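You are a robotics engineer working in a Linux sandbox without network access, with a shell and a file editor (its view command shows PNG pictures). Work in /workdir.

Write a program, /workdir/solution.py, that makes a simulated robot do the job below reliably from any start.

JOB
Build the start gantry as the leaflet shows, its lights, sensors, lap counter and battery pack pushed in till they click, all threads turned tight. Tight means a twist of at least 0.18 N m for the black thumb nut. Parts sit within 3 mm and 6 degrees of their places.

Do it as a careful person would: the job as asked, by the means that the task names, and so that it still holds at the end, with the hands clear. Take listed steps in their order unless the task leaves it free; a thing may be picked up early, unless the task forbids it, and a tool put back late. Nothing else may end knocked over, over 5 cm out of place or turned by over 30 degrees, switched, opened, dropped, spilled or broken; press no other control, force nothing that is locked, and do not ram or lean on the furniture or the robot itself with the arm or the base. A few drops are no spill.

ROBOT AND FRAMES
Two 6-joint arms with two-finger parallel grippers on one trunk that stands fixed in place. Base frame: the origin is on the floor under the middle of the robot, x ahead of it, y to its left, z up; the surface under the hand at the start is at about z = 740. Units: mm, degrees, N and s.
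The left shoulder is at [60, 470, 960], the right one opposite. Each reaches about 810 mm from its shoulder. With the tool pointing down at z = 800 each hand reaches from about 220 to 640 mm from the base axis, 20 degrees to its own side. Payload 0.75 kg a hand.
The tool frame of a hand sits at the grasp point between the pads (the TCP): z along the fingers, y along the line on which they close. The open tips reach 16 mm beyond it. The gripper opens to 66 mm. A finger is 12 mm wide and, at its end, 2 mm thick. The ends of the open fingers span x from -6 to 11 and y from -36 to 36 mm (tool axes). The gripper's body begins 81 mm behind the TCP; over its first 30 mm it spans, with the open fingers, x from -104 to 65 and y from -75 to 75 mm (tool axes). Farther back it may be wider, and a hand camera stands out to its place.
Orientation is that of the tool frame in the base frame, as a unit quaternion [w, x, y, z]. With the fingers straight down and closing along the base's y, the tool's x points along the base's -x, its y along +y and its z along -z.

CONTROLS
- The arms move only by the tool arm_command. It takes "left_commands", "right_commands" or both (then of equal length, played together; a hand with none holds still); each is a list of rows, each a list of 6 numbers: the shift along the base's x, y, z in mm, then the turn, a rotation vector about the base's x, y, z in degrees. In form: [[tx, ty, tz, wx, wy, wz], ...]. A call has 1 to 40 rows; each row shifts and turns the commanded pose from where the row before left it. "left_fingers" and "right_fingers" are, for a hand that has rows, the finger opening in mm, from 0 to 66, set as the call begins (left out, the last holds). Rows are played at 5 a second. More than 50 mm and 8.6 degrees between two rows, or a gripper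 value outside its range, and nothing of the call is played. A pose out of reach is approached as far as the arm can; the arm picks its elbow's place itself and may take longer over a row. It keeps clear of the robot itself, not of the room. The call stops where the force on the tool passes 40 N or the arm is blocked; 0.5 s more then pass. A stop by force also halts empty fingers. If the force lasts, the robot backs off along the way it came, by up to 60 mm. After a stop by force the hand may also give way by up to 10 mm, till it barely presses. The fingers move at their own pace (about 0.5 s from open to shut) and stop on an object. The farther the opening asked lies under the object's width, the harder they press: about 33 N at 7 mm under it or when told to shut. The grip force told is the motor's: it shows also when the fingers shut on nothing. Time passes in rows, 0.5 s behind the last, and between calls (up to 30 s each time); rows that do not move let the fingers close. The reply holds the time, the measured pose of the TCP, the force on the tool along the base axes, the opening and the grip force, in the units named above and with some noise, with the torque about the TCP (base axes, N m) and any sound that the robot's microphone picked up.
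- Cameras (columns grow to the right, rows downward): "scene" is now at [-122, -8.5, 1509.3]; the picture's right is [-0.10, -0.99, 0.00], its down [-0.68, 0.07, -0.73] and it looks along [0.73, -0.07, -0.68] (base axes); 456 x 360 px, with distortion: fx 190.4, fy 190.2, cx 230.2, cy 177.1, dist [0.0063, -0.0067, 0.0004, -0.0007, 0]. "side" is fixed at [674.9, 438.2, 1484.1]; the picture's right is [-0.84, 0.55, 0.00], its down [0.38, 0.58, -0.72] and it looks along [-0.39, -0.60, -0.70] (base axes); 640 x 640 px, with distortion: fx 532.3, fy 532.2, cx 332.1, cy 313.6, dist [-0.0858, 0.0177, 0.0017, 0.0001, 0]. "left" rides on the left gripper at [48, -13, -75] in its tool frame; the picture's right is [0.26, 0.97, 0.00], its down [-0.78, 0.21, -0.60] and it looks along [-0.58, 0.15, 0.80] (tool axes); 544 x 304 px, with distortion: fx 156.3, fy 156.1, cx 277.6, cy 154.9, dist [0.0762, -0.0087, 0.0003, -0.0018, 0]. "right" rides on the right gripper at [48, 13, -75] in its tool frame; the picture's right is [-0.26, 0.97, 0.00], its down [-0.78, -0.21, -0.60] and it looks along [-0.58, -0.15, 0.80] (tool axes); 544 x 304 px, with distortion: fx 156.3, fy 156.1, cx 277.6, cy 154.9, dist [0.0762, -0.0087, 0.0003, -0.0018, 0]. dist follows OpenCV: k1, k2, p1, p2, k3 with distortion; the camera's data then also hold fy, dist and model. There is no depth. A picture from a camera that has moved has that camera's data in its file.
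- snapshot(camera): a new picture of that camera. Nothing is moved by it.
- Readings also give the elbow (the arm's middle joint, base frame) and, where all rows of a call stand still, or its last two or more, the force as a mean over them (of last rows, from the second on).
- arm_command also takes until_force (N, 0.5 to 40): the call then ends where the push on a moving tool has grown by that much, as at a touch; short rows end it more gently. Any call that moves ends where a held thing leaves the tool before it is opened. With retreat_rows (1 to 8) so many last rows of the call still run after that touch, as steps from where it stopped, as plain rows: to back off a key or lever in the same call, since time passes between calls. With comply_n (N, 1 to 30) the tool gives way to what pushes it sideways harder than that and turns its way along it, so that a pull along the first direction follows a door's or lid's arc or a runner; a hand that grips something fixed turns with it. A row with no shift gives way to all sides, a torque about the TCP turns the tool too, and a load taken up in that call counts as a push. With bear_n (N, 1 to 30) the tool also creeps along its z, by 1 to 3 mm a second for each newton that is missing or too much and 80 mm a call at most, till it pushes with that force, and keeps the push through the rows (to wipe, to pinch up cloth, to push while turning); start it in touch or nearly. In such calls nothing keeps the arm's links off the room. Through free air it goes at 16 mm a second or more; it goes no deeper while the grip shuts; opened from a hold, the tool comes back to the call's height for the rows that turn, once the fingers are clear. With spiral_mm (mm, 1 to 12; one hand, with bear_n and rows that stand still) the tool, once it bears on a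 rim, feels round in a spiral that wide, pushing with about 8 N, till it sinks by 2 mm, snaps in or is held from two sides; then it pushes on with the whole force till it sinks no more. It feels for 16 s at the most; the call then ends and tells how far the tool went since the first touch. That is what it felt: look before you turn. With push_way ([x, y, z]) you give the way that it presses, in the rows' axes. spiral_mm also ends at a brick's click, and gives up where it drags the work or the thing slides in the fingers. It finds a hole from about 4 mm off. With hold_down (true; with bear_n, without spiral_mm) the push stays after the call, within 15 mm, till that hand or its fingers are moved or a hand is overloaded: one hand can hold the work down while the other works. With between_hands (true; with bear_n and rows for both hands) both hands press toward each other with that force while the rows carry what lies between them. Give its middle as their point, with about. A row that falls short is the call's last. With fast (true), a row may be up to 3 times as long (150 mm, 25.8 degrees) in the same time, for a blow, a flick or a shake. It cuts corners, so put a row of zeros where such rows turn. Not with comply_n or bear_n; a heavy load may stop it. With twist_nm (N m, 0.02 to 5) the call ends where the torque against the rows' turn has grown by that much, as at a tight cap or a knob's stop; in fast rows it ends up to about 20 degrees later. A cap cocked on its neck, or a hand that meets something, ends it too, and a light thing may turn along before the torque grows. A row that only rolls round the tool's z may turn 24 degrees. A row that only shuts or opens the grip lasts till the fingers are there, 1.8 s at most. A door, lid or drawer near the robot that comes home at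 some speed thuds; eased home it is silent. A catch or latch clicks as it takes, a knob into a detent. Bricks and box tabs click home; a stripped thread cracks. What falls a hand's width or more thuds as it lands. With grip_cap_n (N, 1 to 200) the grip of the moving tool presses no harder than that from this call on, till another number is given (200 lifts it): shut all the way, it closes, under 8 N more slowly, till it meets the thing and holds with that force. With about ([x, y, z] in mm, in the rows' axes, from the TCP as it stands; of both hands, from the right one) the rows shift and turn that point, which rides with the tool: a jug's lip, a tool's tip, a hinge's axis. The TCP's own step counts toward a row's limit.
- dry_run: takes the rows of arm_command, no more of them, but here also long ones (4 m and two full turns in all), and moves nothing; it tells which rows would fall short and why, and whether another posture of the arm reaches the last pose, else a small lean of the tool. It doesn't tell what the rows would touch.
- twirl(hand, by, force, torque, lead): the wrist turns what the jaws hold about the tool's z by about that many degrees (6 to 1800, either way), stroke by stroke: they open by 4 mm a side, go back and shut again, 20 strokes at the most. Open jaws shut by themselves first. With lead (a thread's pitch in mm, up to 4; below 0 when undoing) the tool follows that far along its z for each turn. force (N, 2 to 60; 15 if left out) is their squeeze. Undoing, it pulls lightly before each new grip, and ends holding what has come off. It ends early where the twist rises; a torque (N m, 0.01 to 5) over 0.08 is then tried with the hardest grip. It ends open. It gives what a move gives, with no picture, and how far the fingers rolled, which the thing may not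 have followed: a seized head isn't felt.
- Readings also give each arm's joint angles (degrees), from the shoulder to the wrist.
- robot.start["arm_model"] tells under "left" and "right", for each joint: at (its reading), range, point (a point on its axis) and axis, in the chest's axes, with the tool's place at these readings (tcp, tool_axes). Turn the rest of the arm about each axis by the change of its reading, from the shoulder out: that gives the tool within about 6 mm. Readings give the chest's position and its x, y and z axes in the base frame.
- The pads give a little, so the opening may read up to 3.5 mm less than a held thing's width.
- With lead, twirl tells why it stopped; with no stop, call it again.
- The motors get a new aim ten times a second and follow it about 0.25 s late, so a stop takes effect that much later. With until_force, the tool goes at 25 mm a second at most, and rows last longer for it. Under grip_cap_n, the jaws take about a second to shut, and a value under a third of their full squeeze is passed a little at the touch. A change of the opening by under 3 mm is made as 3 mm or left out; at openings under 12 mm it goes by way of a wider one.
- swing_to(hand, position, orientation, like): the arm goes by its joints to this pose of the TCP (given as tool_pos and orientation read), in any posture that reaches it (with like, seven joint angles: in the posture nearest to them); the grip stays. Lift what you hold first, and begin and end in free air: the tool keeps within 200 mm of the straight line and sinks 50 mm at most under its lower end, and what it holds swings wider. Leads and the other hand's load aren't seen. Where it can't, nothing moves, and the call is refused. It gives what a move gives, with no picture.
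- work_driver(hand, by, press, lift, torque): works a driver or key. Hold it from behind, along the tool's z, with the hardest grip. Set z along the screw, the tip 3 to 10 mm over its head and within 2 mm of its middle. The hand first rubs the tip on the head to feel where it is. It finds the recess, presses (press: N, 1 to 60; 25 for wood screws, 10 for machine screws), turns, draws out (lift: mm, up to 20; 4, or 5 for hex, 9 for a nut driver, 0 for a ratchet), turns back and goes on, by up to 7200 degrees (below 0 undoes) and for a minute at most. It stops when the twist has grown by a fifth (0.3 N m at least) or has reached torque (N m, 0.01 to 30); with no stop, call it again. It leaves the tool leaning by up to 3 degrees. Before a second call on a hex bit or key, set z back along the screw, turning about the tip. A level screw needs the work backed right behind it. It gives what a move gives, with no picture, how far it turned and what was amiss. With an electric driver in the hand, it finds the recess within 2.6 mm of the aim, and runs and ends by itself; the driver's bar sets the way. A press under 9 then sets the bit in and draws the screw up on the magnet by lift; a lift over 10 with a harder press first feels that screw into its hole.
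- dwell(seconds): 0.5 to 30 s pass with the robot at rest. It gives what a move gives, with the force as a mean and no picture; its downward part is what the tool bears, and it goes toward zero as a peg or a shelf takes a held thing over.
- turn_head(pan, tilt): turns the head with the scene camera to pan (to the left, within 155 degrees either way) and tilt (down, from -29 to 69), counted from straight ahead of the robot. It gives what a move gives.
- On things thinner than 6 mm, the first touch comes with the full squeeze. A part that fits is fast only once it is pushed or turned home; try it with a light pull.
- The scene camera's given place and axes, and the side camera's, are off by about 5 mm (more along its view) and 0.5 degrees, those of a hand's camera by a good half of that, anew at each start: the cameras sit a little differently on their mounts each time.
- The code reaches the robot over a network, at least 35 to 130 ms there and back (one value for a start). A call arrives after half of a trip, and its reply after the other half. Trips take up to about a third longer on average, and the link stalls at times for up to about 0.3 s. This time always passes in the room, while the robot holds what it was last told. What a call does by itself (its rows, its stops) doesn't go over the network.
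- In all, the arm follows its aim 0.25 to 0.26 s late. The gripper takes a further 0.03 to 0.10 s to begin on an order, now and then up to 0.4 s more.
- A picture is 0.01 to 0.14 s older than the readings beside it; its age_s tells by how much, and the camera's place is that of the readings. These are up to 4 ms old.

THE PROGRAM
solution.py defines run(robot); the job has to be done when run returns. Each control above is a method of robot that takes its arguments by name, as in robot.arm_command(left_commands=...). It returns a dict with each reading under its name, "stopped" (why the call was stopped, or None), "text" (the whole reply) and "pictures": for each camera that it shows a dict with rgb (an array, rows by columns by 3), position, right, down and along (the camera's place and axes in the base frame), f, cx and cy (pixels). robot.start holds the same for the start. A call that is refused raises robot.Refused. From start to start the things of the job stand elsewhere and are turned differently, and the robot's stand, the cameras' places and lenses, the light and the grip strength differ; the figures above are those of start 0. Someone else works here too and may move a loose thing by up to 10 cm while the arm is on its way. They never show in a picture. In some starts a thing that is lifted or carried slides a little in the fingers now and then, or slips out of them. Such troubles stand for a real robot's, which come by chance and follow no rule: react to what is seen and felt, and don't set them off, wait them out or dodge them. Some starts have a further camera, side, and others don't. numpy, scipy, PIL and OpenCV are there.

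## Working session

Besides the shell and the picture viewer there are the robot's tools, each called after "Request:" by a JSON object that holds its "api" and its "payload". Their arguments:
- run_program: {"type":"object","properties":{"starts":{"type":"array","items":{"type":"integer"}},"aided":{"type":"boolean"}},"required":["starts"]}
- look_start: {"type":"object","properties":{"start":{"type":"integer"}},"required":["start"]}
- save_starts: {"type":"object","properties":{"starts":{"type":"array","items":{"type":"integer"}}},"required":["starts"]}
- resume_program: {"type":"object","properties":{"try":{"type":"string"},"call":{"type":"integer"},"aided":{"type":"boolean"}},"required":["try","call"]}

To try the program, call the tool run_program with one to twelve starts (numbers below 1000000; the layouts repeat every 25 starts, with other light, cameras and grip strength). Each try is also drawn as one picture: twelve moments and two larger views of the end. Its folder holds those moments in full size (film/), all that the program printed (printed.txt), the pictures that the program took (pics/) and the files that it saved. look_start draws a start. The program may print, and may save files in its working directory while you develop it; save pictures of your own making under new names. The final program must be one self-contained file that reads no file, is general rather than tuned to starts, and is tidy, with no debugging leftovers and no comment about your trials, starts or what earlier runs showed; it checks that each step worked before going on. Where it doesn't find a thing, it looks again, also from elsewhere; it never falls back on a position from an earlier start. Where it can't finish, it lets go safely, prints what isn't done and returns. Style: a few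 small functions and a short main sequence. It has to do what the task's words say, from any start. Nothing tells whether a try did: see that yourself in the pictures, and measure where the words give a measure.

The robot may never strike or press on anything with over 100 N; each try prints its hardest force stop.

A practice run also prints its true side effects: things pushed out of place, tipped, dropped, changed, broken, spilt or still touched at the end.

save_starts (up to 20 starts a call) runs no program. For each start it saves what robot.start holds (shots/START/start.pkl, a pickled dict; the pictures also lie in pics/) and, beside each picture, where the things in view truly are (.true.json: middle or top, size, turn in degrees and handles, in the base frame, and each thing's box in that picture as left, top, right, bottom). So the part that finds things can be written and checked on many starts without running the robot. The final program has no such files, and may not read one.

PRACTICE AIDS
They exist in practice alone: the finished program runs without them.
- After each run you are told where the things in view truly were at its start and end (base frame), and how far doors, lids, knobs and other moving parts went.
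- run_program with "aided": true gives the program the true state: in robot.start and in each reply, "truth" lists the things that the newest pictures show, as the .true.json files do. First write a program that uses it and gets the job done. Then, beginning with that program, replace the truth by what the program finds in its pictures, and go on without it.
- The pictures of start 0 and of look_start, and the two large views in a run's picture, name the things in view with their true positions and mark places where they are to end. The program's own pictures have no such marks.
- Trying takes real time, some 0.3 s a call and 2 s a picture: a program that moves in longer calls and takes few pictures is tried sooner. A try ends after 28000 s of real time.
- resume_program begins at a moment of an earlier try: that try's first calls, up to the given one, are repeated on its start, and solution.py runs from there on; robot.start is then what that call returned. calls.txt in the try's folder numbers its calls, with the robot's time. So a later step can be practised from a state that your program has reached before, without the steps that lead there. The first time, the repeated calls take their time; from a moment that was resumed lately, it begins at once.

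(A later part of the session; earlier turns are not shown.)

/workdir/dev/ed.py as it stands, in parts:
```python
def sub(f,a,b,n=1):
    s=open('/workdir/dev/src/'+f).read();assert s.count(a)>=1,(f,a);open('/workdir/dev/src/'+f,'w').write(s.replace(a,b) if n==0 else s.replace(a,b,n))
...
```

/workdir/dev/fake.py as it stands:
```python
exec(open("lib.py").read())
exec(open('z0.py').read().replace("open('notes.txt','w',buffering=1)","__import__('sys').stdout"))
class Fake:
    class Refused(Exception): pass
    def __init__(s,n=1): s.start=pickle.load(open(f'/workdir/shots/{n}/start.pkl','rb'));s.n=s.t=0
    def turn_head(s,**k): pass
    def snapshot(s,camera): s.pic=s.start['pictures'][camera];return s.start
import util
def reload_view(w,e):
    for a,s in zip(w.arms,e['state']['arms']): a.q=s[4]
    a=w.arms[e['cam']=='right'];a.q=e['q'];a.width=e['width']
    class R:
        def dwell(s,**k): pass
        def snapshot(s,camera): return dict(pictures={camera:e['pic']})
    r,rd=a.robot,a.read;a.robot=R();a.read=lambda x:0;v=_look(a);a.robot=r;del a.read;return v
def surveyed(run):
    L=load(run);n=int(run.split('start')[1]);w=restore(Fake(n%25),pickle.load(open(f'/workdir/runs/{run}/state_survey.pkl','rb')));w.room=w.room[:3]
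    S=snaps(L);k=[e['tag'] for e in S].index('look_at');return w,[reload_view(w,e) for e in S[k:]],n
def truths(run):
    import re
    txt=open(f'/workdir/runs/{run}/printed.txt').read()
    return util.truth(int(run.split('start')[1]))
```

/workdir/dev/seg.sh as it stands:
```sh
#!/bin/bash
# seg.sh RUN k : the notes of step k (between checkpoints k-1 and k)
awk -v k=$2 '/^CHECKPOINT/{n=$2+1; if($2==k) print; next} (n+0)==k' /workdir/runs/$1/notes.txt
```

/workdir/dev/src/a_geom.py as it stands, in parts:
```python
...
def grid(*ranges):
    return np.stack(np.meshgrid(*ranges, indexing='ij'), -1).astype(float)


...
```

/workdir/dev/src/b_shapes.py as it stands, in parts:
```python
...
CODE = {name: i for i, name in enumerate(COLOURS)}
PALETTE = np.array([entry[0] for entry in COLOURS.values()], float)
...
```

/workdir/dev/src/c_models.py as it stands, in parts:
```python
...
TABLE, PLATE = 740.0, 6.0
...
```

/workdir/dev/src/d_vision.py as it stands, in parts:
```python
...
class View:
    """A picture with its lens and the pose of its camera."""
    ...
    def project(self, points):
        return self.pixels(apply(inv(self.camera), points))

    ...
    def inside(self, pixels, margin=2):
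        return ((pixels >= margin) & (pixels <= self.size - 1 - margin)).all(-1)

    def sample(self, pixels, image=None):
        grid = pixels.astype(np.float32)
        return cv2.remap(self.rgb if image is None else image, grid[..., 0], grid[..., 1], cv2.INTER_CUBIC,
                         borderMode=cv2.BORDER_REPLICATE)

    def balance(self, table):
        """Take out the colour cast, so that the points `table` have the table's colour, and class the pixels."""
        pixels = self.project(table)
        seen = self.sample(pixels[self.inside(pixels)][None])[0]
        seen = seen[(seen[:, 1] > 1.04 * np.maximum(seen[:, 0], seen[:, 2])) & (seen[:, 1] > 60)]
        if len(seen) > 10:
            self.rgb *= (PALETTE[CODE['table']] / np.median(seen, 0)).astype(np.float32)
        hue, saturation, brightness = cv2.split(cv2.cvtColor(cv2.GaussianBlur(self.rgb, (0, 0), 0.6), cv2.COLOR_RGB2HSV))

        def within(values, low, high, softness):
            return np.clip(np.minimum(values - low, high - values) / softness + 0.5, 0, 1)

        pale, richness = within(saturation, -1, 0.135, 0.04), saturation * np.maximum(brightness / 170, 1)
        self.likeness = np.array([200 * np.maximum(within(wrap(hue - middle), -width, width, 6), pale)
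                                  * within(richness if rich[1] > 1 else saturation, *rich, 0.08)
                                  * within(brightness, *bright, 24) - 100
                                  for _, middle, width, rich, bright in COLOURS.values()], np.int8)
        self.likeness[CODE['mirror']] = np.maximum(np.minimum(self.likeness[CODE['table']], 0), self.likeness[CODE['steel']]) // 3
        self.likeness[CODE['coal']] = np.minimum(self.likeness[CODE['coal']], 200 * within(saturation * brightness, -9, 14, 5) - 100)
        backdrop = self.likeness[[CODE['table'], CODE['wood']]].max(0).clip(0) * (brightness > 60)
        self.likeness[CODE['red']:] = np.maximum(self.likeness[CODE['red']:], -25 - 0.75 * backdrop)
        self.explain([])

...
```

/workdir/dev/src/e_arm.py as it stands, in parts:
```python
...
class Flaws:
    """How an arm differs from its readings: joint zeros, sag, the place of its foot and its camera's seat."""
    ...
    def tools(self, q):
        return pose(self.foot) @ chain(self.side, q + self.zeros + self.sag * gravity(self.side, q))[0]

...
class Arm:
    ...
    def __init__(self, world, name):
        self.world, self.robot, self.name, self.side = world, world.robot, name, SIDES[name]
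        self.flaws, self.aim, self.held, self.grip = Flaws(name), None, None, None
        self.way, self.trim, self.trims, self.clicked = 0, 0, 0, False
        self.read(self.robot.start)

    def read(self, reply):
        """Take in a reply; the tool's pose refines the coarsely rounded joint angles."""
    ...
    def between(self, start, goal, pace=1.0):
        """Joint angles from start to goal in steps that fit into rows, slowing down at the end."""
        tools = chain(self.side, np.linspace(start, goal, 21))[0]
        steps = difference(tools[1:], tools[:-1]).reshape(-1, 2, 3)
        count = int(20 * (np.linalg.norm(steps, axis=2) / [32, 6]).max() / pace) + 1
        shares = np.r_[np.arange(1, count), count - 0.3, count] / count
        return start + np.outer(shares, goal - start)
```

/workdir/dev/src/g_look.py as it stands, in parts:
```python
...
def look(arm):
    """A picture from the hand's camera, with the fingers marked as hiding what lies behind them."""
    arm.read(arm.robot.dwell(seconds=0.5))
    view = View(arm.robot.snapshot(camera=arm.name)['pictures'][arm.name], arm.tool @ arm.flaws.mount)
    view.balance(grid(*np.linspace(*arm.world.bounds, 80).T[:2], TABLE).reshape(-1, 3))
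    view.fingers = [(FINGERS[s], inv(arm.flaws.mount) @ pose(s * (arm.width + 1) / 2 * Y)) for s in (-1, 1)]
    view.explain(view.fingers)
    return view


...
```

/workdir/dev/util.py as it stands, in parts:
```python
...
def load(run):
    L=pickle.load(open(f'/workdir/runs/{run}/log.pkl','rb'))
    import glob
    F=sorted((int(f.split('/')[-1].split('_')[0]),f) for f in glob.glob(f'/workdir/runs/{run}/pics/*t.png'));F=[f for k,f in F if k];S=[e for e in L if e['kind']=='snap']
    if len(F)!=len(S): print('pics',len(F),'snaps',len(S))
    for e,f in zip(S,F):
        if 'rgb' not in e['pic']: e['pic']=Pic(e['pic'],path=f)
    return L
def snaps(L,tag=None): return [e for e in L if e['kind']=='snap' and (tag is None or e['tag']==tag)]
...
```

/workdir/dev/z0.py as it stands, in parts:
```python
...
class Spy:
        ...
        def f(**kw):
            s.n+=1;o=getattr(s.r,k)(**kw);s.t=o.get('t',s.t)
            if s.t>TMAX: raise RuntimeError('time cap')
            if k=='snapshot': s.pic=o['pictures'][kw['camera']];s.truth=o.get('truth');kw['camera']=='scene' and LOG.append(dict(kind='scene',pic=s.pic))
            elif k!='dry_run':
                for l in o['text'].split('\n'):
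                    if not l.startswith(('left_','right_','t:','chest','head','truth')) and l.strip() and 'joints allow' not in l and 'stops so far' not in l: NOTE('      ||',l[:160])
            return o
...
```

View /workdir/v/a.png

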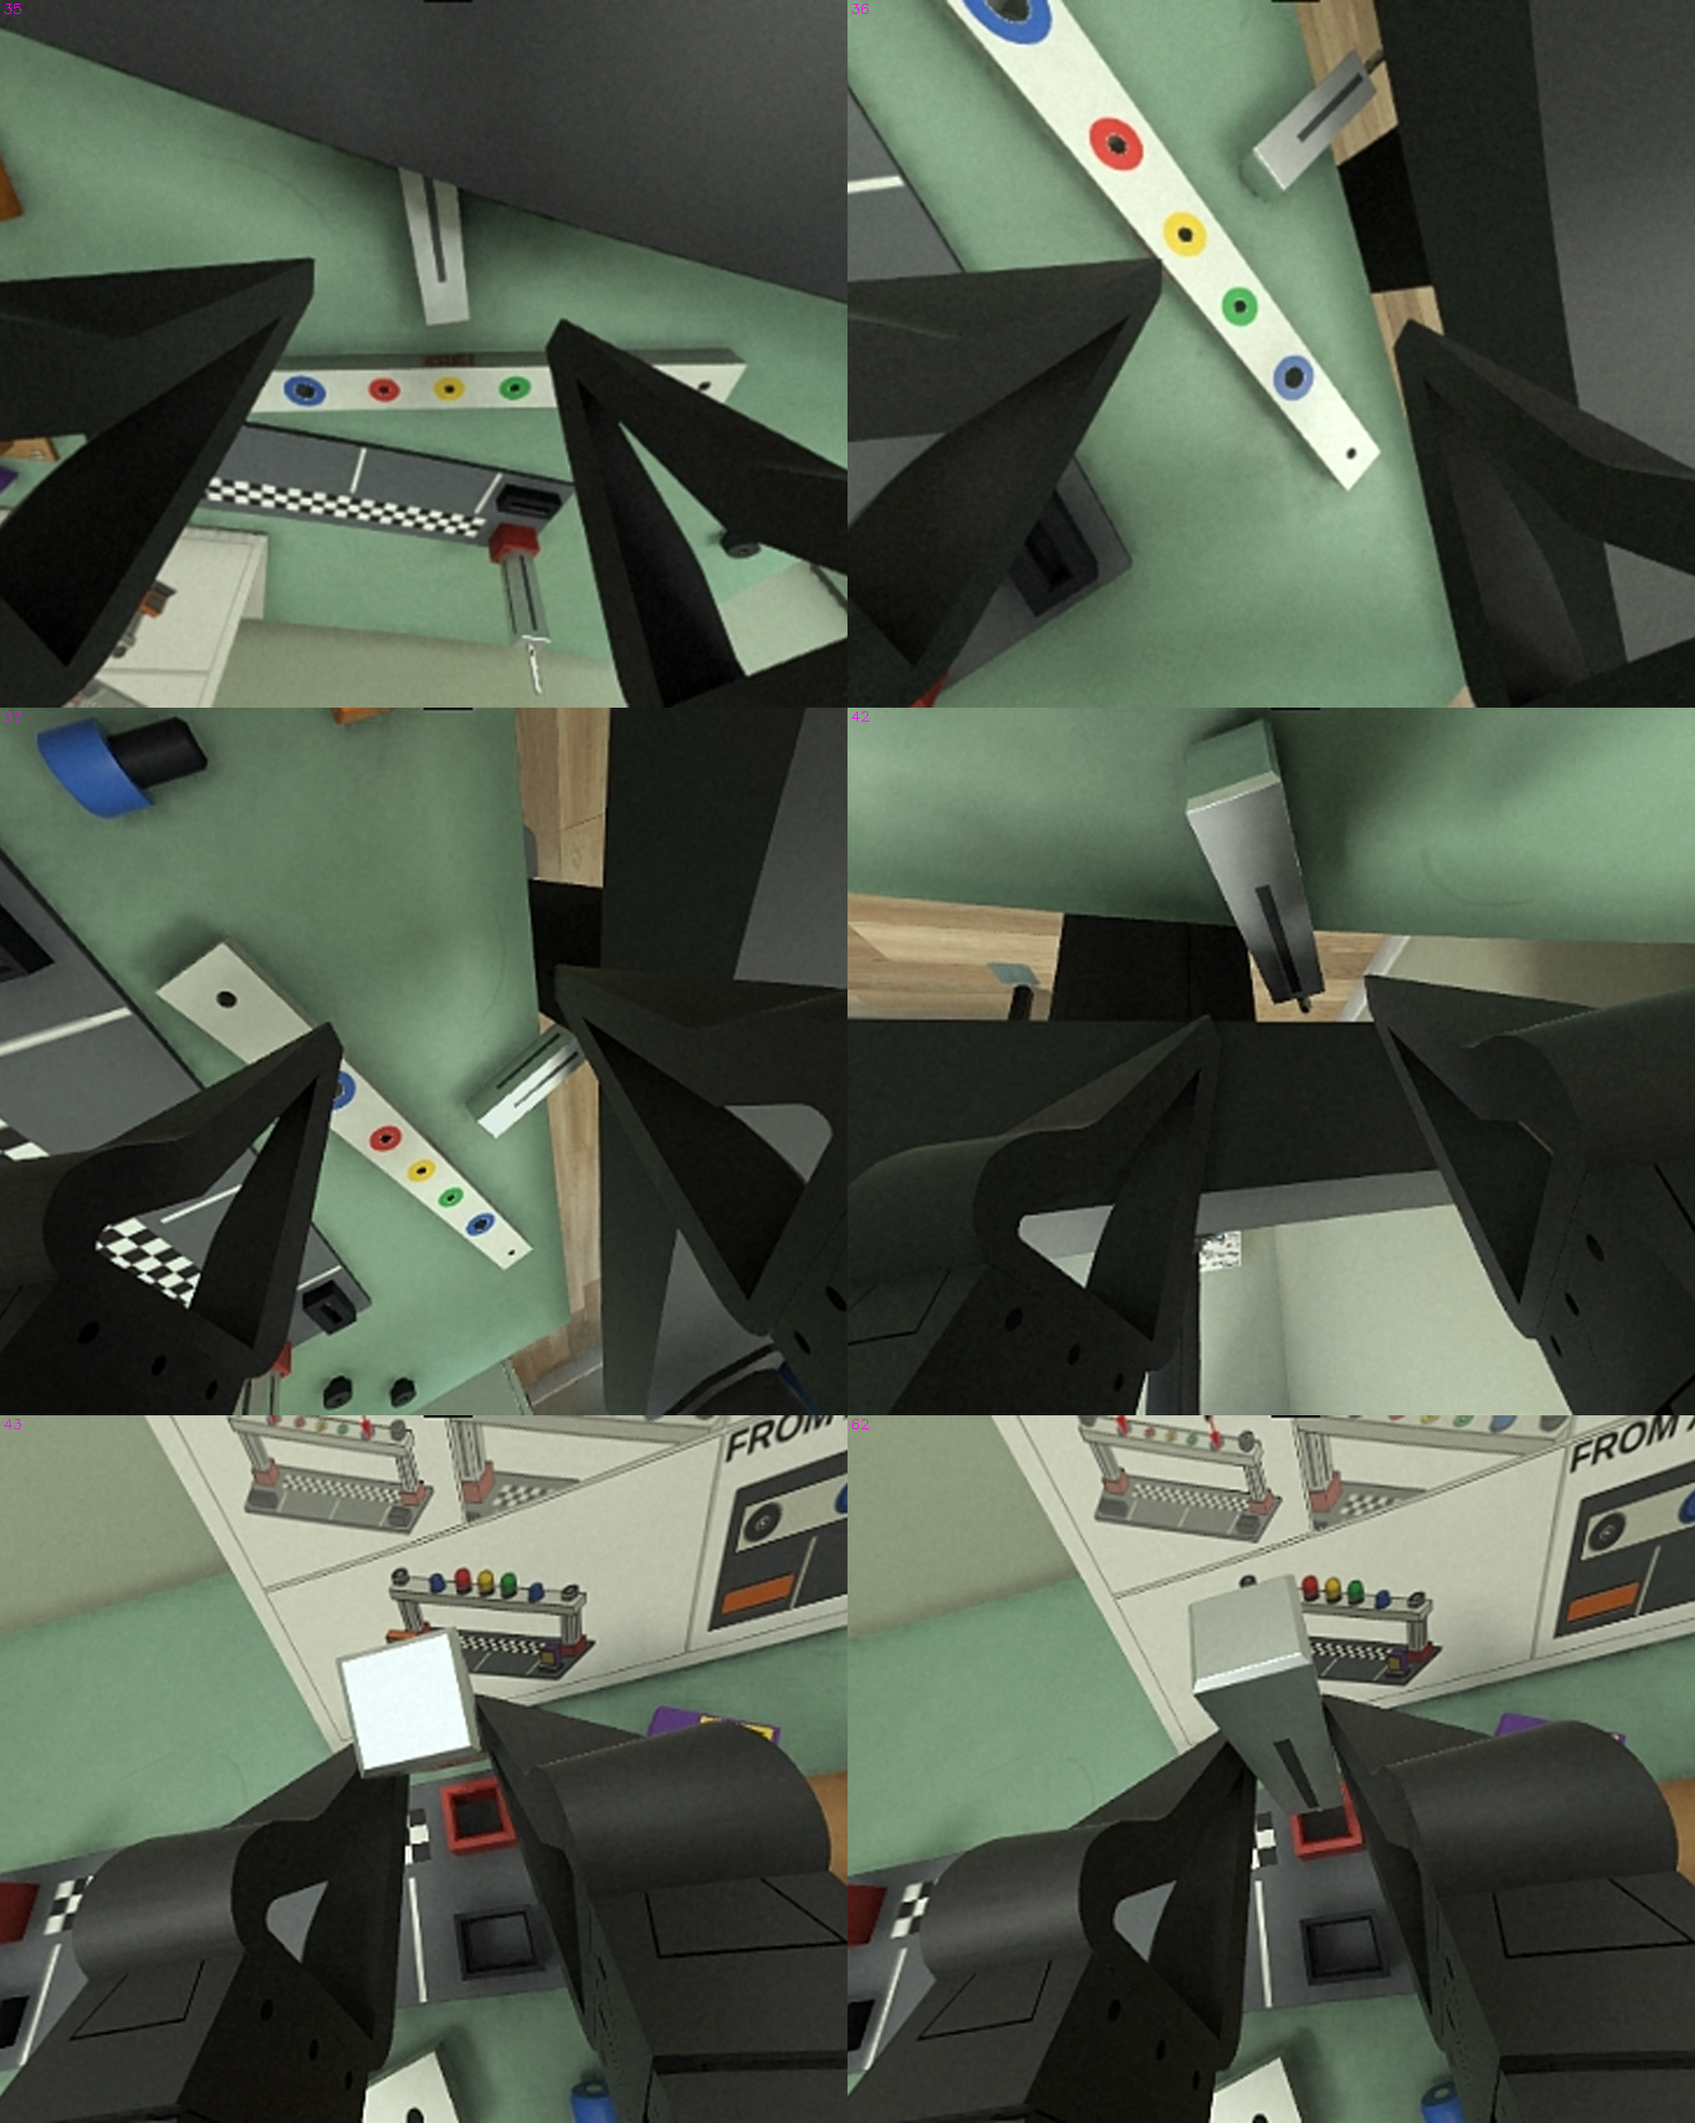

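```bash
cd /workdir/dev; cat cmds.py; python3 cmds.py 027_start184 145 162 | cut -c1-220; ./seg.sh 027_start193 2 | cut -c1-170 | grep -v 'settle\|locate' | head -24; grep -l "is not where it was" /workdir/runs/02[4-7]*/notes.txt; grep -h "||" /workdir/runs/02[4-7]*/notes.txt | cut -c1-90 | sed 's/[0-9]\+/N/g' | sort | uniq -c | sort -rn | head -20
```

```text
import pickle,sys,numpy as np
np.set_printoptions(precision=2,suppress=True,linewidth=200)
L=pickle.load(open(f'/workdir/runs/{sys.argv[1]}/log.pkl','rb'));a,b=map(int,sys.argv[2:4])
for e in L:
    if e['kind']=='cmd' and a<=e['call']<=b: print(e['call'],e['t'],e['arm'][0],e['n'],e['by'][-3:],'w',e['w'],'F',e['F'],'M',e['M'],'stop' if e['stop'] else '',e['k'],e['q'].round(1))
146 305.3 l 1 ['bring', 'pick', 'fingers'] w 31.0 F [ 1.  -0.7 -1.1] M [-0.09 -0.14 -0.03]  {'left_fingers': 31.0} [37.8 46.5 58.8 -8.4 62.8 12.3]
147 307.7 l 9 ['pick', 'settle', 'play'] w 31.0 F [ 1.6 -1.   2.2] M [0.09 0.14 0.03]  {} [37.5 48.  60.  -8.1 60.4 11.4]
148 310.1 l 9 ['pick', 'settle', 'play'] w 31.0 F [ 2.2 -1.7  2.5] M [0.06 0.1  0.04]  {} [37.7 47.9 60.4 -8.4 60.1 11.8]
149 311.9 l 6 ['pick', 'sink', 'play'] w 31.0 F [ 1.5 -1.2  2.9] M [0.08 0.17 0.06]  {} [37.7 48.7 61.1 -8.5 58.2 11.9]
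150 313.7 l 6 ['pick', 'sink', 'play'] w 31.0 F [-0.3  0.6  1.7] M [0.08 0.14 0.04]  {} [37.7 49.9 61.4 -8.6 57.1 11.9]
151 315.5 l 5 ['bring', 'pick', 'fingers'] w 20.9 F [-8.1  5.1  3.1] M [-0.23 -0.07  0.  ]  {'left_fingers': 0.0} [37.8 50.  61.1 -8.9 57.6 12.1]
152 317.5 l 7 ['glide', 'follow', 'play'] w 20.9 F [ 0.9  0.  -5.1] M [-0.07 -0.15 -0.01]  {} [37.8 46.9 58.6 -8.6 63.5 11.4]
153 322.4 l 12 ['travel', 'follow', 'play'] w 20.9 F [ 0.6 -0.3 -3.8] M [-0.11 -0.1   0.01]  {} [38.  30.1 56.3 -8.1 82.9  9.9]
154 327.2 l 21 ['travel', 'follow', 'play'] w 4.4 F [-0.6  2.2  9.4] M [ 0.2  -0.07  0.06] stop {} [ 74.4  45.5  61.8 -19.2  71.8  73.4]
156 330.0 l 7 ['glide', 'follow', 'play'] w 4.4 F [ 0.5 -0.5 -4.8] M [-0.12 -0.1  -0.03]  {} [ 74.5  43.3  58.3 -18.7  77.6  71.3]
157 331.3 l 1 ['find', 'look_at', 'fingers'] w 66.0 F [-0.1 -1.4 -3.4] M [-0.14 -0.02 -0.03]  {'left_fingers': 66.0} [ 74.4  43.   58.2 -18.7  77.5  71.6]
158 333.4 l 5 ['travel', 'follow', 'play'] w 66.0 F [-3.  11.9  0.2] M [-0.09 -0.11  0.01]  {} [74.4 48.2 54.2 -3.8 80.5 68.6]
161 337.6 l 9 ['travel', 'follow', 'play'] w 66.0 F [ 0.3 -1.  -4.8] M [-0.19 -0.02 -0.03]  {} [ 74.3  32.6  49.9  -3.7 100.7  68.4]
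162 341.4 l 16 ['travel', 'follow', 'play'] w 66.0 F [ 1.6 -1.1  2.5] M [ 0.12  0.05 -0.14]  {} [47.  47.9 64.9 36.  83.2 89.6]
plan post 0.73 right 22 None
 # 34 call 145 t 298.90
pick post right lean 15.36 0.77 1.14 [0.3, -0.1, -0.6, 0.2, 1.4, 0.2]
  miss [-0.2, -0.5, -2.3, -0.2, 0.1, -0.3]
  miss [-0.4, -1.2, -2.8, -0.3, 0.1, -0.3]
  width 21.10 22
plan post 0.15 right 22.10 None
** TROUBLE the post is not where it was 
  found post [(0.1, 0, 377, -152, 754), (0.34, 0, 392, -251, 795), (0.04, 0, 378, -177, 753), (0.18, 0, 371, -153, 749), (0.14, 0, 358, -83, 753), (0.12, 0, 300, -54, 744
  found post [(0.19, 0, 377, -153, 754), (-0.04, 0, 393, -191, 749), (0.23, 0, 347, 161, 751), (0.18, 0, 326, 117, 750), (0.23, 0, 329, 110, 752), (0.45, 0, 593, -49, 793
  found post [(0.19, 0, 377, -153, 754), (-0.04, 0, 393, -191, 749), (0.23, 0, 347, 161, 751), (0.18, 0, 326, 117, 750), (0.23, 0, 329, 110, 752), (0.33, 0, 593, -41, 751
  found post [(0.19, 0, 377, -153, 754), (-0.04, 0, 393, -191, 749), (0.23, 0, 347, 161, 751), (0.18, 0, 326, 117, 750), (0.23, 0, 329, 110, 752), (0.43, 0, 590, -52, 751
  found post [(0.19, 0, 377, -153, 754), (-0.04, 0, 393, -191, 749), (0.23, 0, 347, 161, 751), (0.18, 0, 326, 117, 750), (0.28, 0, 592, -66, 750), (0.23, 0, 329, 110, 752
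  found post [(-0.06, 0, 461, -176, 748), (0.3, 0, 381, 128, 750), (0.3, 0, 381, 127, 750), (0.2, 0, 377, -152, 754), (0.43, 0, 591, -49, 793), (0.05, 0, 296, -112, 746),
  found post [(-0.06, 0, 461, -176, 748), (0.3, 0, 381, 128, 750), (0.3, 0, 381, 127, 750), (0.42, 0, 591, -49, 794), (0.2, 0, 377, -152, 754), (0.05, 0, 296, -112, 746),
  found post [(-0.06, 0, 461, -176, 748), (0.3, 0, 381, 128, 750), (0.42, 0, 591, -49, 794), (0.3, 0, 381, 127, 750), (0.2, 0, 377, -152, 754), (0.05, 0, 296, -112, 746),
  found post [(-0.06, 0, 461, -176, 748), (0.42, 0, 591, -49, 794), (0.3, 0, 381, 128, 750), (0.3, 0, 381, 127, 750), (0.2, 0, 377, -152, 754), (0.05, 0, 296, -112, 746),
plan post 57.77 right 22 None
** TROUBLE there is no way to bring the post to its place 
plan post 57.77 right 22 None
** TROUBLE there is no way to bring the post to its place 
plan post 57.77 right 22 None
** TROUBLE there is no way to bring the post to its place 
plan post 57.77 right 22 None
/workdir/runs/024_start139/notes.txt
/workdir/runs/024_start141/notes.txt
/workdir/runs/024_start147/notes.txt
/workdir/runs/024_start148/notes.txt
/workdir/runs/026_start151/notes.txt
/workdir/runs/026_start152/notes.txt
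/workdir/runs/026_start154/notes.txt
/workdir/runs/026_start155/notes.txt
/workdir/runs/026_start157/notes.txt
/workdir/runs/026_start164/notes.txt
/workdir/runs/026_start166/notes.txt
/workdir/runs/027_start184/notes.txt
/workdir/runs/027_start185/notes.txt
/workdir/runs/027_start188/notes.txt
/workdir/runs/027_start190/notes.txt
/workdir/runs/027_start192/notes.txt
/workdir/runs/027_start193/notes.txt
/workdir/runs/027_start195/notes.txt
    181       || heard: snap
     28       || stopped in row N (left hand): the torque grew by the amount asked; the commanded
     18       || stopped in row N (right hand): the torque grew by the amount asked; the commande
     17       || stopped in row N (left hand): the torque grew by the amount asked; the commanded 
     13       || stopped in row N (right hand): the torque grew by the amount asked; the commanded
     11       || right hand out of reach, approached as far as the arm can: row N (row N: the arm 
     10       || left hand out of reach, approached as far as the arm can: row N (row N: joint N a
      5       || stopped in row N (right hand): the held thing left the tool; the commanded pose 
      5       || stopped in row N (left hand): the held thing left the tool; the commanded pose i
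      4       || right hand out of reach, approached as far as the arm can: row N (row N: joint N 
      3       || stopped in row N (right hand): the force on the tool passed its limit at N N (th
      1       || stopped in row N (right hand): the arm was blocked (hand on something outside); 
      1       || right hand out of reach, approached as far as the arm can: row N (row N: the ar
      1       || left hand out of reach, approached as far as the arm can: row N (row N: the arm
      1       || heard: thud
```

```bash
cd /workdir/runs; for f in 02[4-7]*/notes.txt; do grep -B4 -A1 "held thing left\|^\*\* TROUBLE.*not where" $f | grep "^plan\|^pick\|held thing\|TROUBLE\|found" | cut -c1-120 | sed "s|^|$(dirname $f) |"; done | cut -c5-135 | head -150
```

```text
start139 ** TROUBLE the base is not where it was
start139 pick lane sensor left lean 30.00 0.00 0.00 [0.0, 0.0, -0.0, 0.0, 0.0, -0.0]
start139 ** TROUBLE the lane sensor is not where it was
start139 pick lane sensor left lean 30.00 0.00 0.00 [0.0, 0.0, -1.8, 2.0, -10.8, -0.0]
start139 ** TROUBLE the lane sensor is not where it was
start139 pick lane sensor left lean 30.00 0.00 0.00 [0.0, 0.0, 1.0, 1.8, -11.0, -0.0]
start139 ** TROUBLE the lane sensor is not where it was
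start141       || stopped in row 18 (left hand): the held thing left the tool; the commanded pose is now the measured one
start141 ** TROUBLE the thumb nut is not where it was
start141 ** TROUBLE the thumb nut is not where it was
start146       || stopped in row 39 (left hand): the held thing left the tool; the commanded pose is now the measured one
start147 plan beam 1.17 right 32 None
start147 pick beam right lean 15.04 0.05 -0.15 [1.8, -1.3, -0.5, -0.2, -1.5, 0.5]
start147 ** TROUBLE the beam is not where it was
start148       || stopped in row 37 (left hand): the held thing left the tool; the commanded pose is now the measured one
start148 plan battery pack 3.78 right 26.50 None
start148 pick battery pack right lean 44.69 0.41 0.50 [2.8, 2.9, -0.6, -0.3, 0.1, -0.4]
start148 ** TROUBLE the battery pack is not where it was
start150       || stopped in row 32 (right hand): the held thing left the tool; the commanded pose is now the measured one
start151 plan thumb nut 1.13 left 26 None
start151 pick thumb nut left lean 15.00 0.00 -0.49 [0.0, 0.0, -0.3, -0.1, 0.2, -0.0]
start151 ** TROUBLE the thumb nut is not where it was
start151       || stopped in row 39 (right hand): the held thing left the tool; the commanded pose is now the measured one
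start152 plan lane sensor 4.93 right 20 None
start152 pick lane sensor right lean 15.01 0.12 -0.06 [-0.4, 3.0, -0.2, -0.0, -0.0, -3.6]
start152 ** TROUBLE the lane sensor is not where it was
start153       || stopped in row 25 (right hand): the held thing left the tool; the commanded pose is now the measured one
start154 plan battery pack 0.46 right 26.50 None
start154 pick battery pack right lean 0.24 0.18 -0.13 [0.5, -0.5, -0.0, -0.2, 0.0, -3.1]
start154 ** TROUBLE the battery pack is not where it was
start155 plan beam 1.15 right 32 None
start155 pick beam right lean 15.11 0.05 -0.27 [-2.7, 0.5, -0.9, -0.2, -2.0, 2.5]
start155 ** TROUBLE the beam is not where it was
start157       || stopped in row 23 (left hand): the held thing left the tool; the commanded pose is now the measured one
start157       || stopped in row 23 (right hand): the held thing left the tool; the commanded pose is now the measured one
start157 plan lane sensor 3.60 right 20 None
start157 pick lane sensor right lean 30.00 0.16 -0.02 [2.0, -0.5, -0.1, 0.0, -0.0, 5.3]
start157 ** TROUBLE the lane sensor is not where it was
start157 plan yellow light 3.06 right 22 None
start157 pick yellow light right lean 34.01 0.13 -0.07 [1.7, 1.4, -0.0, 0.0, 0.0, -4.7]
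start157 ** TROUBLE the yellow light is not where it was
start157 plan green light 3.06 right 22 None
start157 pick green light right lean 34.01 0.16 -0.04 [-0.7, 1.0, 0.2, -0.0, 0.0, -5.4]
start157 ** TROUBLE the green light is not where it was
start157 plan lap counter 0.54 left 54 None
start157 pick lap counter left lean 0.02 0.16 -0.13 [2.1, 0.4, 0.0, -0.0, -0.0, 0.4]
start157 ** TROUBLE the lap counter is not where it was
start162       || stopped in row 27 (left hand): the held thing left the tool; the commanded pose is now the measured one
start164 plan thumb nut 1.18 right 26 None
start164 pick thumb nut right lean 0.00 0.00 -0.49 [0.0, 0.0, -0.0, 0.0, -0.0, 0.0]
start164 ** TROUBLE the thumb nut is not where it was
start166 plan thumb nut 1.20 left 26 None
start166 pick thumb nut left lean 0.00 0.02 -0.47 [-0.1, 0.9, 0.0, 0.1, -0.0, 0.1]
start166 ** TROUBLE the thumb nut is not where it was
start166       || stopped in row 39 (right hand): the held thing left the tool; the commanded pose is now the measured one
start166 ** TROUBLE the lap counter is not where it was
start184 plan post 3.89 left 21.90 [255.0, -42.0, 740.0]
start184 ** TROUBLE the post is not where it was 
start184   found post [(0.85, 1, 207, -57, 752)]
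start184 plan post 2.84 right 22 None
start184 pick post right lean 60.09 0.11 -0.06 [-0.8, -1.6, 43.0, 34.3, -83.3, -0.9]
start184 ** TROUBLE the post is not where it was 
start184 plan post 2.94 right 22 None
start184 pick post right lean 30.22 0.47 0.32 [0.0, -0.3, -0.1, 0.2, 0.1, -0.0]
start184 ** TROUBLE the post is not where it was 
start184 ** TROUBLE the post is not home 
start184 plan post 0.30 right 22 None
start184 pick post right lean 12.39 0.30 -0.18 [2.1, 1.3, -1.4, 0.4, 0.7, -3.9]
start184 ** TROUBLE the post is not where it was 
start185 ** TROUBLE the post is not where it was 
start185 plan lane sensor 4.79 right 20 None
start185 pick lane sensor right lean 14.99 0.04 -0.41 [-0.3, -3.9, 0.8, -0.0, -0.1, -0.1]
start185 ** TROUBLE the lane sensor is not where it was 
start188 ** TROUBLE the lap counter is not where it was 
start190 ** TROUBLE the thumb nut is not where it was 
start192 plan thumb nut 5.67 left 26 [299.0, 3.0, 740.0]
start192 pick thumb nut left lean 14.97 0.02 -0.47 [-1.9, -0.1, 0.8, 0.0, -0.0, 0.2]
start192 ** TROUBLE the thumb nut is not where it was 
start193 plan post 0.15 right 22.10 None
start193 ** TROUBLE the post is not where it was 
start195 plan yellow light 3.09 right 22 None
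start195 pick yellow light right lean 34.01 0.15 0.14 [0.8, -1.3, 0.0, -0.0, -0.0, 0.4]
start195 ** TROUBLE the yellow light is not where it was 
```

```bash
cd /workdir/dev; cat t66.py; cat lib.py; cat ed.py; sed -n 1,45p src/b_shapes.py; cat dry.py; cat res.sh; cat build.sh
```

```text
exec(open("fake.py").read())
import glob
out=[]
for r in sorted(glob.glob('/workdir/runs/02[67]_*')):
    run=r.split('/')[-1]
    S=snaps(load(run))
    for i,e in enumerate(S):
        st=e['state'];k=int(e['cam']=='right');f=Flaws(e['cam'],st['arms'][k][0]);v=View(e['pic'],f.tools(e['q'][None])[0]@f.mount)
        px=v.project(grid(*np.linspace(*st['bounds'], 80).T[:2], TABLE).reshape(-1, 3));seen=v.sample(px[v.inside(px)][None])[0]
        old=seen[(seen[:, 1] > 1.04 * np.maximum(seen[:, 0], seen[:, 2])) & (seen[:, 1] > 60)]
        seen=seen[seen[:,1]>60];g=np.log(np.maximum(seen,1))@[-.75,1,-.25];row=[]
        m0=np.median(old,0)
        for p in (75,85,92):
            m=np.median(seen[abs(g-np.percentile(g,p))<0.07],0);row+=[*(m/m[1]-m0/m0[1])[[0,2]],m[1]/m0[1]-1]
        # by mode among the greener half
        h,b=np.histogram(g,np.arange(-.3,.5,.02));
        out.append([int(run[-3:]),i,len(old)/len(seen),*row])
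O=np.array(out);np.set_printoptions(precision=3);print(len(O));print(np.percentile(O[:,2:],[0,0.2,1,10,50,90,99,99.8,100],0))
print(O[np.argsort(O[:,2])[:10]])
import glob as _g
for _f in sorted(_g.glob('/workdir/dev/src/[a-k]_*.py')): exec(compile(open(_f).read(),_f,'exec'))
import pickle
from util import load,snaps,mont,ortho,q6
import kin
np.set_printoptions(precision=2,suppress=True,linewidth=170)
def draw(view,things,fitted,k=3,boxx=None,spacing=1.5):
    im=cv2.resize(np.clip(view.rgb,0,255).astype(np.uint8),None,fx=k,fy=k,interpolation=cv2.INTER_CUBIC)
    for w in fitted:
        _,px,_,_=outline(view,things,w,spacing)
        for u,v in (px+0.5)*k-0.5: cv2.circle(im,(int(round(u*8)),int(round(v*8))),6,(255,0,255),-1,cv2.LINE_AA,3)
    if boxx is not None:
        x0,y0,x1,y1=[int(max(0,b)*k) for b in boxx]; im=im[y0:y1,x0:x1]
    return im
def toolpose(r,h): return pose(r[h+'_tool_pos'],kin.q2R(r[h+'_orientation']))
def sub(f,a,b,n=1):
    s=open('/workdir/dev/src/'+f).read();assert s.count(a)>=1,(f,a);open('/workdir/dev/src/'+f,'w').write(s.replace(a,b) if n==0 else s.replace(a,b,n))
def between(f,a,b,new):
    s=open('/workdir/dev/src/'+f).read();i=s.index(a);j=s.index(b,i+1) if b else len(s);open('/workdir/dev/src/'+f,'w').write(s[:i]+new+s[j:])


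# ---------------------------------------------------------------- shapes
# Every thing is a list of convex solids of one colour each.

# name: typical red, green and blue; hue and its tolerance; the ranges of saturation and of brightness
COLOURS = dict(table=((118, 148, 118), 120, 40, (0.11, 0.42), (45, 400)),
               mirror=((105, 125, 105), 0, 200, (-1, 2), (-99, 400)),
               plate=((82, 82, 82), 0, 200, (-1, 0.17), (50, 135)),
               white=((215, 213, 195), 20, 200, (-1, 0.17), (140, 400)),
               steel=((165, 160, 145), 45, 55, (-1, 0.3), (75, 400)),
               black=((32, 32, 32), 0, 200, (-1, 0.45), (-99, 72)),
               coal=((40, 42, 41), 0, 200, (-1, 2), (-99, 130)),
               pit=((35, 32, 28), 0, 200, (-1, 2), (-99, 85)),
               hand=((25, 25, 22), 0, 200, (-1, 2), (-99, 50)),
               red=((165, 42, 33), 2, 12, (0.45, 2), (35, 400)),
               orange=((205, 110, 40), 23, 8, (0.64, 2), (50, 400)),
               wood=((150, 115, 68), 35, 10, (0.33, 0.7), (40, 400)),
               yellow=((200, 165, 35), 48, 10, (0.5, 2), (50, 400)),
               olive=((75, 88, 62), 85, 35, (0.15, 0.5), (30, 150)),
               green=((38, 135, 58), 133, 25, (0.46, 2), (30, 400)),
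               blue=((42, 80, 150), 218, 22, (0.35, 2), (35, 400)),
               purple=((85, 42, 115), 275, 30, (0.28, 2), (25, 400)))
CODE = {name: i for i, name in enumerate(COLOURS)}
PALETTE = np.array([entry[0] for entry in COLOURS.values()], float)


class Solid:
    """A convex body. With `face` it is a print on a surface that looks that way."""

    def __init__(self, points, colour, face=None, traced=True):
        points = np.asarray(points, float)
        if face is not None:
            points = np.vstack([points, points - 0.02 * np.asarray(face)])
        hull = ConvexHull(points)
        planes = hull.equations
        self.points, self.colour, self.flat = points[hull.vertices], CODE[colour], face is not None
        self.planes = planes[np.unique(planes.round(4) + 0.0, axis=0, return_index=True)[1]]
        self.middle = (points.min(0) + points.max(0)) / 2
        self.radius = np.linalg.norm(points - self.middle, axis=1).max()
        self.half, self.round = points.max(0) - self.middle, len(points) > 40
        self.facets = np.concatenate([points[hull.simplices], planes[:, None, :3]], 1)
        self.edges = []
        for i, neighbours in enumerate(hull.neighbors if traced else []):
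            for k, j in enumerate(neighbours):
"""dry.py RUN... : runs the job on a kinematic stand-in, with vision stubbed"""
exec(open("fake.py").read())
import sys
class Dry:
    class Refused(Exception): pass
    def __init__(s,d):
        s.aim={n:a[1] for n,a in zip(SIDES,d['arms'])};s.q={n:a[4] for n,a in zip(SIDES,d['arms'])};s.wd={n:66 for n in SIDES};s.n=s.t=0;s.turned=0;s.m=0
        for n in SIDES:
            if s.aim[n] is None: s.aim[n]=chain(SIDES[n],s.q[n])[0][0]
        s.start=s.reply()
    def reply(s,text='',stopped=None):
        o=dict(text=text,stopped=stopped,t=s.t)
        for n,side in SIDES.items():
            q=s.q[n];T=chain(side,q)[0][0]
            o.update({n+'_joint angles':np.insert(q,2,0),n+'_orientation':np.roll(Rotation.from_matrix(T[:3,:3]).as_quat(),1),n+'_tool_pos':T[:3,3],n+'_grip_width':s.wd[n],n+'_force':[0,0,0],n+'_moment':[0,0,s.m]})
        return o
    def dwell(s,seconds): s.t+=3;s.n+=2;return s.reply()
    def go(s,n):
        side=SIDES[n];q=unchain(side,s.aim[n][None]);assert np.isfinite(q).all(),'unreachable'
        for _ in range(1): q=q+DROOP*gravity(side,q)
        band=PLAY+GRIND*np.abs(gravity(side,q))[0];q=np.clip(s.q[n],q[0]-band,q[0]+band)
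        if np.abs(q-s.q[n]).max()>30: print('!! jump',s.q[n],q)
        s.q[n]=q
    def swing_to(s,hand,position,orientation,like=None):
        s.aim[hand]=pose(position,Rotation.from_quat(np.roll(orientation,-1)).as_matrix());s.go(hand);return s.reply()
    def arm_command(s,**k):
        n='left' if 'left_commands' in k else 'right';rows=np.array(k[n+'_commands']);s.n+=1;s.t+=0.8+0.2*len(rows);by=[f.name for f in traceback.extract_stack()];a=W.arms[n=='right']
        assert len(rows)<=40 and np.linalg.norm(rows[:,:3],axis=1).max()<=50 and np.linalg.norm(rows[:,3:],axis=1).max()<=8.6
        if n+'_fingers' in k:
            s.wd[n]=k[n+'_fingers'] or (25 if 'tighten' in by else sys._getframe(len(by)-1-by.index('pick')).f_locals['width']-1);s.m=0
        worst=0
        for r in rows:
            s.aim[n]=nudged(s.aim[n],r);s.go(n)
            if 'travel' in by:
                c=risk(a,s.q[n][None],s.wd[n],W.obstacles(),3,a.held)[0]
                if c>worst: worst=c;wq=s.q[n]
            if 'prove' in by: s.m=0.3
            if 'spin' in by:
                s.turned+=abs(r[5])
                if s.turned>2200 and 'twist_nm' in k: s.aim[n]=chain(SIDES[n],s.q[n])[0][0];s.turned=0;s.m=0.3;return s.reply(stopped='twist')
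        if worst>1: print('!! touch in travel %.1f'%worst,wq.round(),[(T[:3,3].round(),risk(a,wq[None],s.wd[n],[(sh,T)],3,a.held)[0].round(1)) for sh,T in W.obstacles() if risk(a,wq[None],s.wd[n],[(sh,T)],3,a.held)[0]>0.5][:2])
        return s.reply('heard: snap' if 'push' in by else '')
class V:
    camera=pose();fingers=[]
    def explain(s,x): pass
def look(arm): arm.read(arm.robot.dwell(0.5));return V()
def fit(*a,**k): return pose(),0.9
def outline(*a): return [np.zeros((5,3))]
def feel_depth(*a): return 0*Z
def match(shape,poses,*a): return np.ones(len(poses)),np.ones(len(poses))
def polish(world,part,T,views,s=0): return T,0.9
def appraise(*a): return [1.0]
verbose='-v' in sys.argv
def NOTE(*a):
    if verbose or a[0] in('plan','tighten','  first stroke','pick') or a[0].startswith('**'):
        print(*[('%.1f'%x if isinstance(x,(float,np.floating)) else np.round(x).astype(int).tolist() if isinstance(x,np.ndarray) else x) for x in (a if verbose else a[:5] if a[0]=='pick' else (a[0][0],a[2])+a[5:] if a[0]=='plan' else a)],end='\n' if verbose else '; ')
for run in [r for r in sys.argv[1:] if r!='-v']:
    d=pickle.load(open(f'/workdir/runs/{run}/state_0.pkl' if '_' in run else f'/workdir/runs/019_start{run}/state_found.pkl','rb'));R=Dry(d);W=restore(R,d);W.room=W.room[:3];t0=time.process_time()
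    for p in W.parts:
        if p.T is None: p.T=resting(p.shape,align(p.sort.rests[0][0],Z),np.array([350,330,0]))
    for step in STEPS:
        e=persist(W,install,*step)
        if e: print('FAILED',e);break
        print()
    print(run,'t %.0f calls %d cpu %.0f'%(R.t,R.n,time.process_time()-t0))
#!/bin/bash
# res.sh RUN K [last] : builds a program that goes on from checkpoint K
cat > /tmp/zr.py <<F
def main(robot):
    w=restore(robot,pickle.load(open('/workdir/runs/$1/state_$2.pkl','rb')))
    del STEPS[${3:-12}:]
    job(w,$2)
F
./build.sh z0.py z2.py /tmp/zr.py; grep "CHECKPOINT $2 " /workdir/runs/$1/notes.txt
#!/bin/bash
# build.sh [experiment files...]
cd /workdir/dev; cat src/[a-k]_*.py "$@" > ../solution.py; python -m py_compile ../solution.py
```

```bash
cd /workdir/dev; rm -rf src_old6; cp -r src src_old6; cat > /tmp/e.py <<'E'
exec(open('/workdir/dev/ed.py').read())
between('d_vision.py','    def balance(self, table):','        hue, saturation, brightness = cv2.split','''    def balance(self, table, tone=None):
        """Take out the colour cast, so that the points `table` have the table's colour, and class the pixels.

        `tone` is how green the table looks to this camera; where that is not known yet, the greenest points tell it.
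        """
        pixels = self.project(table)
        seen = self.sample(pixels[self.inside(pixels)][None])[0]
        seen = seen[seen[:, 1] > 60]
        tones = np.log(np.maximum(seen, 1)) @ [-0.75, 1, -0.25]
        self.tone = np.percentile(tones, 85) if tone is None else tone
        seen = seen[tones > self.tone - 0.12]
        if len(seen) > 10:
            self.rgb *= (PALETTE[CODE['table']] / np.median(seen, 0)).astype(np.float32)
''')
sub('g_look.py',"""    view.balance(grid(*np.linspace(*arm.world.bounds, 80).T[:2], TABLE).reshape(-1, 3))
""","""    view.balance(grid(*np.linspace(*arm.world.bounds, 80).T[:2], TABLE).reshape(-1, 3), arm.tone)
    arm.tone = view.tone
""")
sub('e_arm.py',"self.way, self.trim, self.trims, self.clicked = 0, 0, 0, False","self.way, self.trim, self.trims, self.clicked, self.tone = 0, 0, 0, False, None")
E
python3 /tmp/e.py; cat > t67.py <<'E'
exec(open("fake.py").read())
import glob
out=[]
for r in sorted(glob.glob('/workdir/runs/02[467]_*')):
    run=r.split('/')[-1];tone={}
    S=snaps(load(run))
    for i,e in enumerate(S):
        st=e['state'];k=int(e['cam']=='right');f=Flaws(e['cam'],st['arms'][k][0]);v=View(e['pic'],f.tools(e['q'][None])[0]@f.mount)
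        px=v.project(grid(*np.linspace(*st['bounds'], 80).T[:2], TABLE).reshape(-1, 3));seen=v.sample(px[v.inside(px)][None])[0]
        old=seen[(seen[:, 1] > 1.04 * np.maximum(seen[:, 0], seen[:, 2])) & (seen[:, 1] > 60)]
        seen=seen[seen[:,1]>60];g=np.log(np.maximum(seen,1))@[-.75,1,-.25];row=[]
        m0=np.median(old,0);t=tone.setdefault(k,np.percentile(g,85))
        for p in (.09,.12,.16):
            m=np.median(seen[g>t-p],0);row+=[*(m/m[1]-m0/m0[1])[[0,2]],m[1]/m0[1]-1]
        out.append([int(run[-3:]),i,t,np.log(m0)@[-.75,1,-.25]-t,(g>t-.12).sum(),*row])
O=np.array(out);np.set_printoptions(precision=3);print(len(O));print(np.percentile(O[:,2:],[0,0.2,1,10,50,90,99,99.8,100],0))
print(O[np.argsort(O[:,4])[:10]])
E
time python3 t67.py
```

```text
4278
[[   0.14    -0.121   11.      -0.231   -0.358   -0.132   -0.054   -0.043   -0.354   -0.053   -0.026   -0.456]
 [   0.14    -0.09   130.08    -0.09    -0.03    -0.025   -0.023   -0.019   -0.092   -0.01    -0.02    -0.173]
 [   0.14    -0.03   326.54    -0.012   -0.011   -0.013   -0.008   -0.011   -0.022   -0.004   -0.012   -0.086]
 [   0.164   -0.016  594.      -0.002   -0.003   -0.002   -0.001   -0.003   -0.006   -0.001   -0.003   -0.026]
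 [   0.185   -0.007 1114.      -0.       0.       0.       0.       0.      -0.001    0.002    0.001   -0.007]
 [   0.206    0.005 1598.       0.002    0.002    0.006    0.003    0.002    0.003    0.011    0.005   -0.001]
 [   0.216    0.017 2292.61     0.008    0.01     0.032    0.013    0.013    0.019    0.04     0.027    0.007]
 [   0.216    0.024 2912.244    0.015    0.021    0.165    0.062    0.032    0.046    0.106    0.055    0.079]
 [   0.216    0.54  3552.       0.06     0.106    0.776    0.464    0.276    0.109    0.483    0.322    0.264]]
[[164.    123.      0.188  -0.002  11.      0.003   0.003  -0.006   0.008   0.005  -0.016   0.107   0.058  -0.113]
 [139.    139.      0.195  -0.023  12.     -0.053  -0.057   0.052  -0.034  -0.04    0.039   0.072   0.063  -0.073]
 [196.     94.      0.181  -0.002  86.      0.001   0.001  -0.002  -0.001  -0.001  -0.003  -0.001  -0.003  -0.012]
 [146.     28.      0.149  -0.019  99.      0.      0.      0.      0.      0.      0.      0.      0.      0.   ]
 [141.    168.      0.179  -0.02  107.      0.001   0.005  -0.007   0.003   0.01   -0.011   0.003   0.01   -0.011]
 [157.     99.      0.183  -0.103 108.     -0.133  -0.358   0.776   0.011  -0.014   0.007   0.031  -0.002   0.023]
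 [141.    166.      0.179  -0.01  108.      0.      0.      0.      0.      0.      0.      0.      0.      0.   ]
 [196.     92.      0.181   0.381 112.      0.009  -0.042   0.041   0.375   0.244  -0.354   0.416   0.271  -0.369]
 [196.     93.      0.181  -0.085 119.      0.003  -0.003  -0.019   0.012   0.005   0.033   0.057   0.01    0.09 ]
 [169.    128.      0.164   0.54  139.      0.06   -0.     -0.013   0.464   0.261  -0.3     0.483   0.275  -0.294]]
real	1m25.409s
user	1m16.212s
sys	0m4.143s
```

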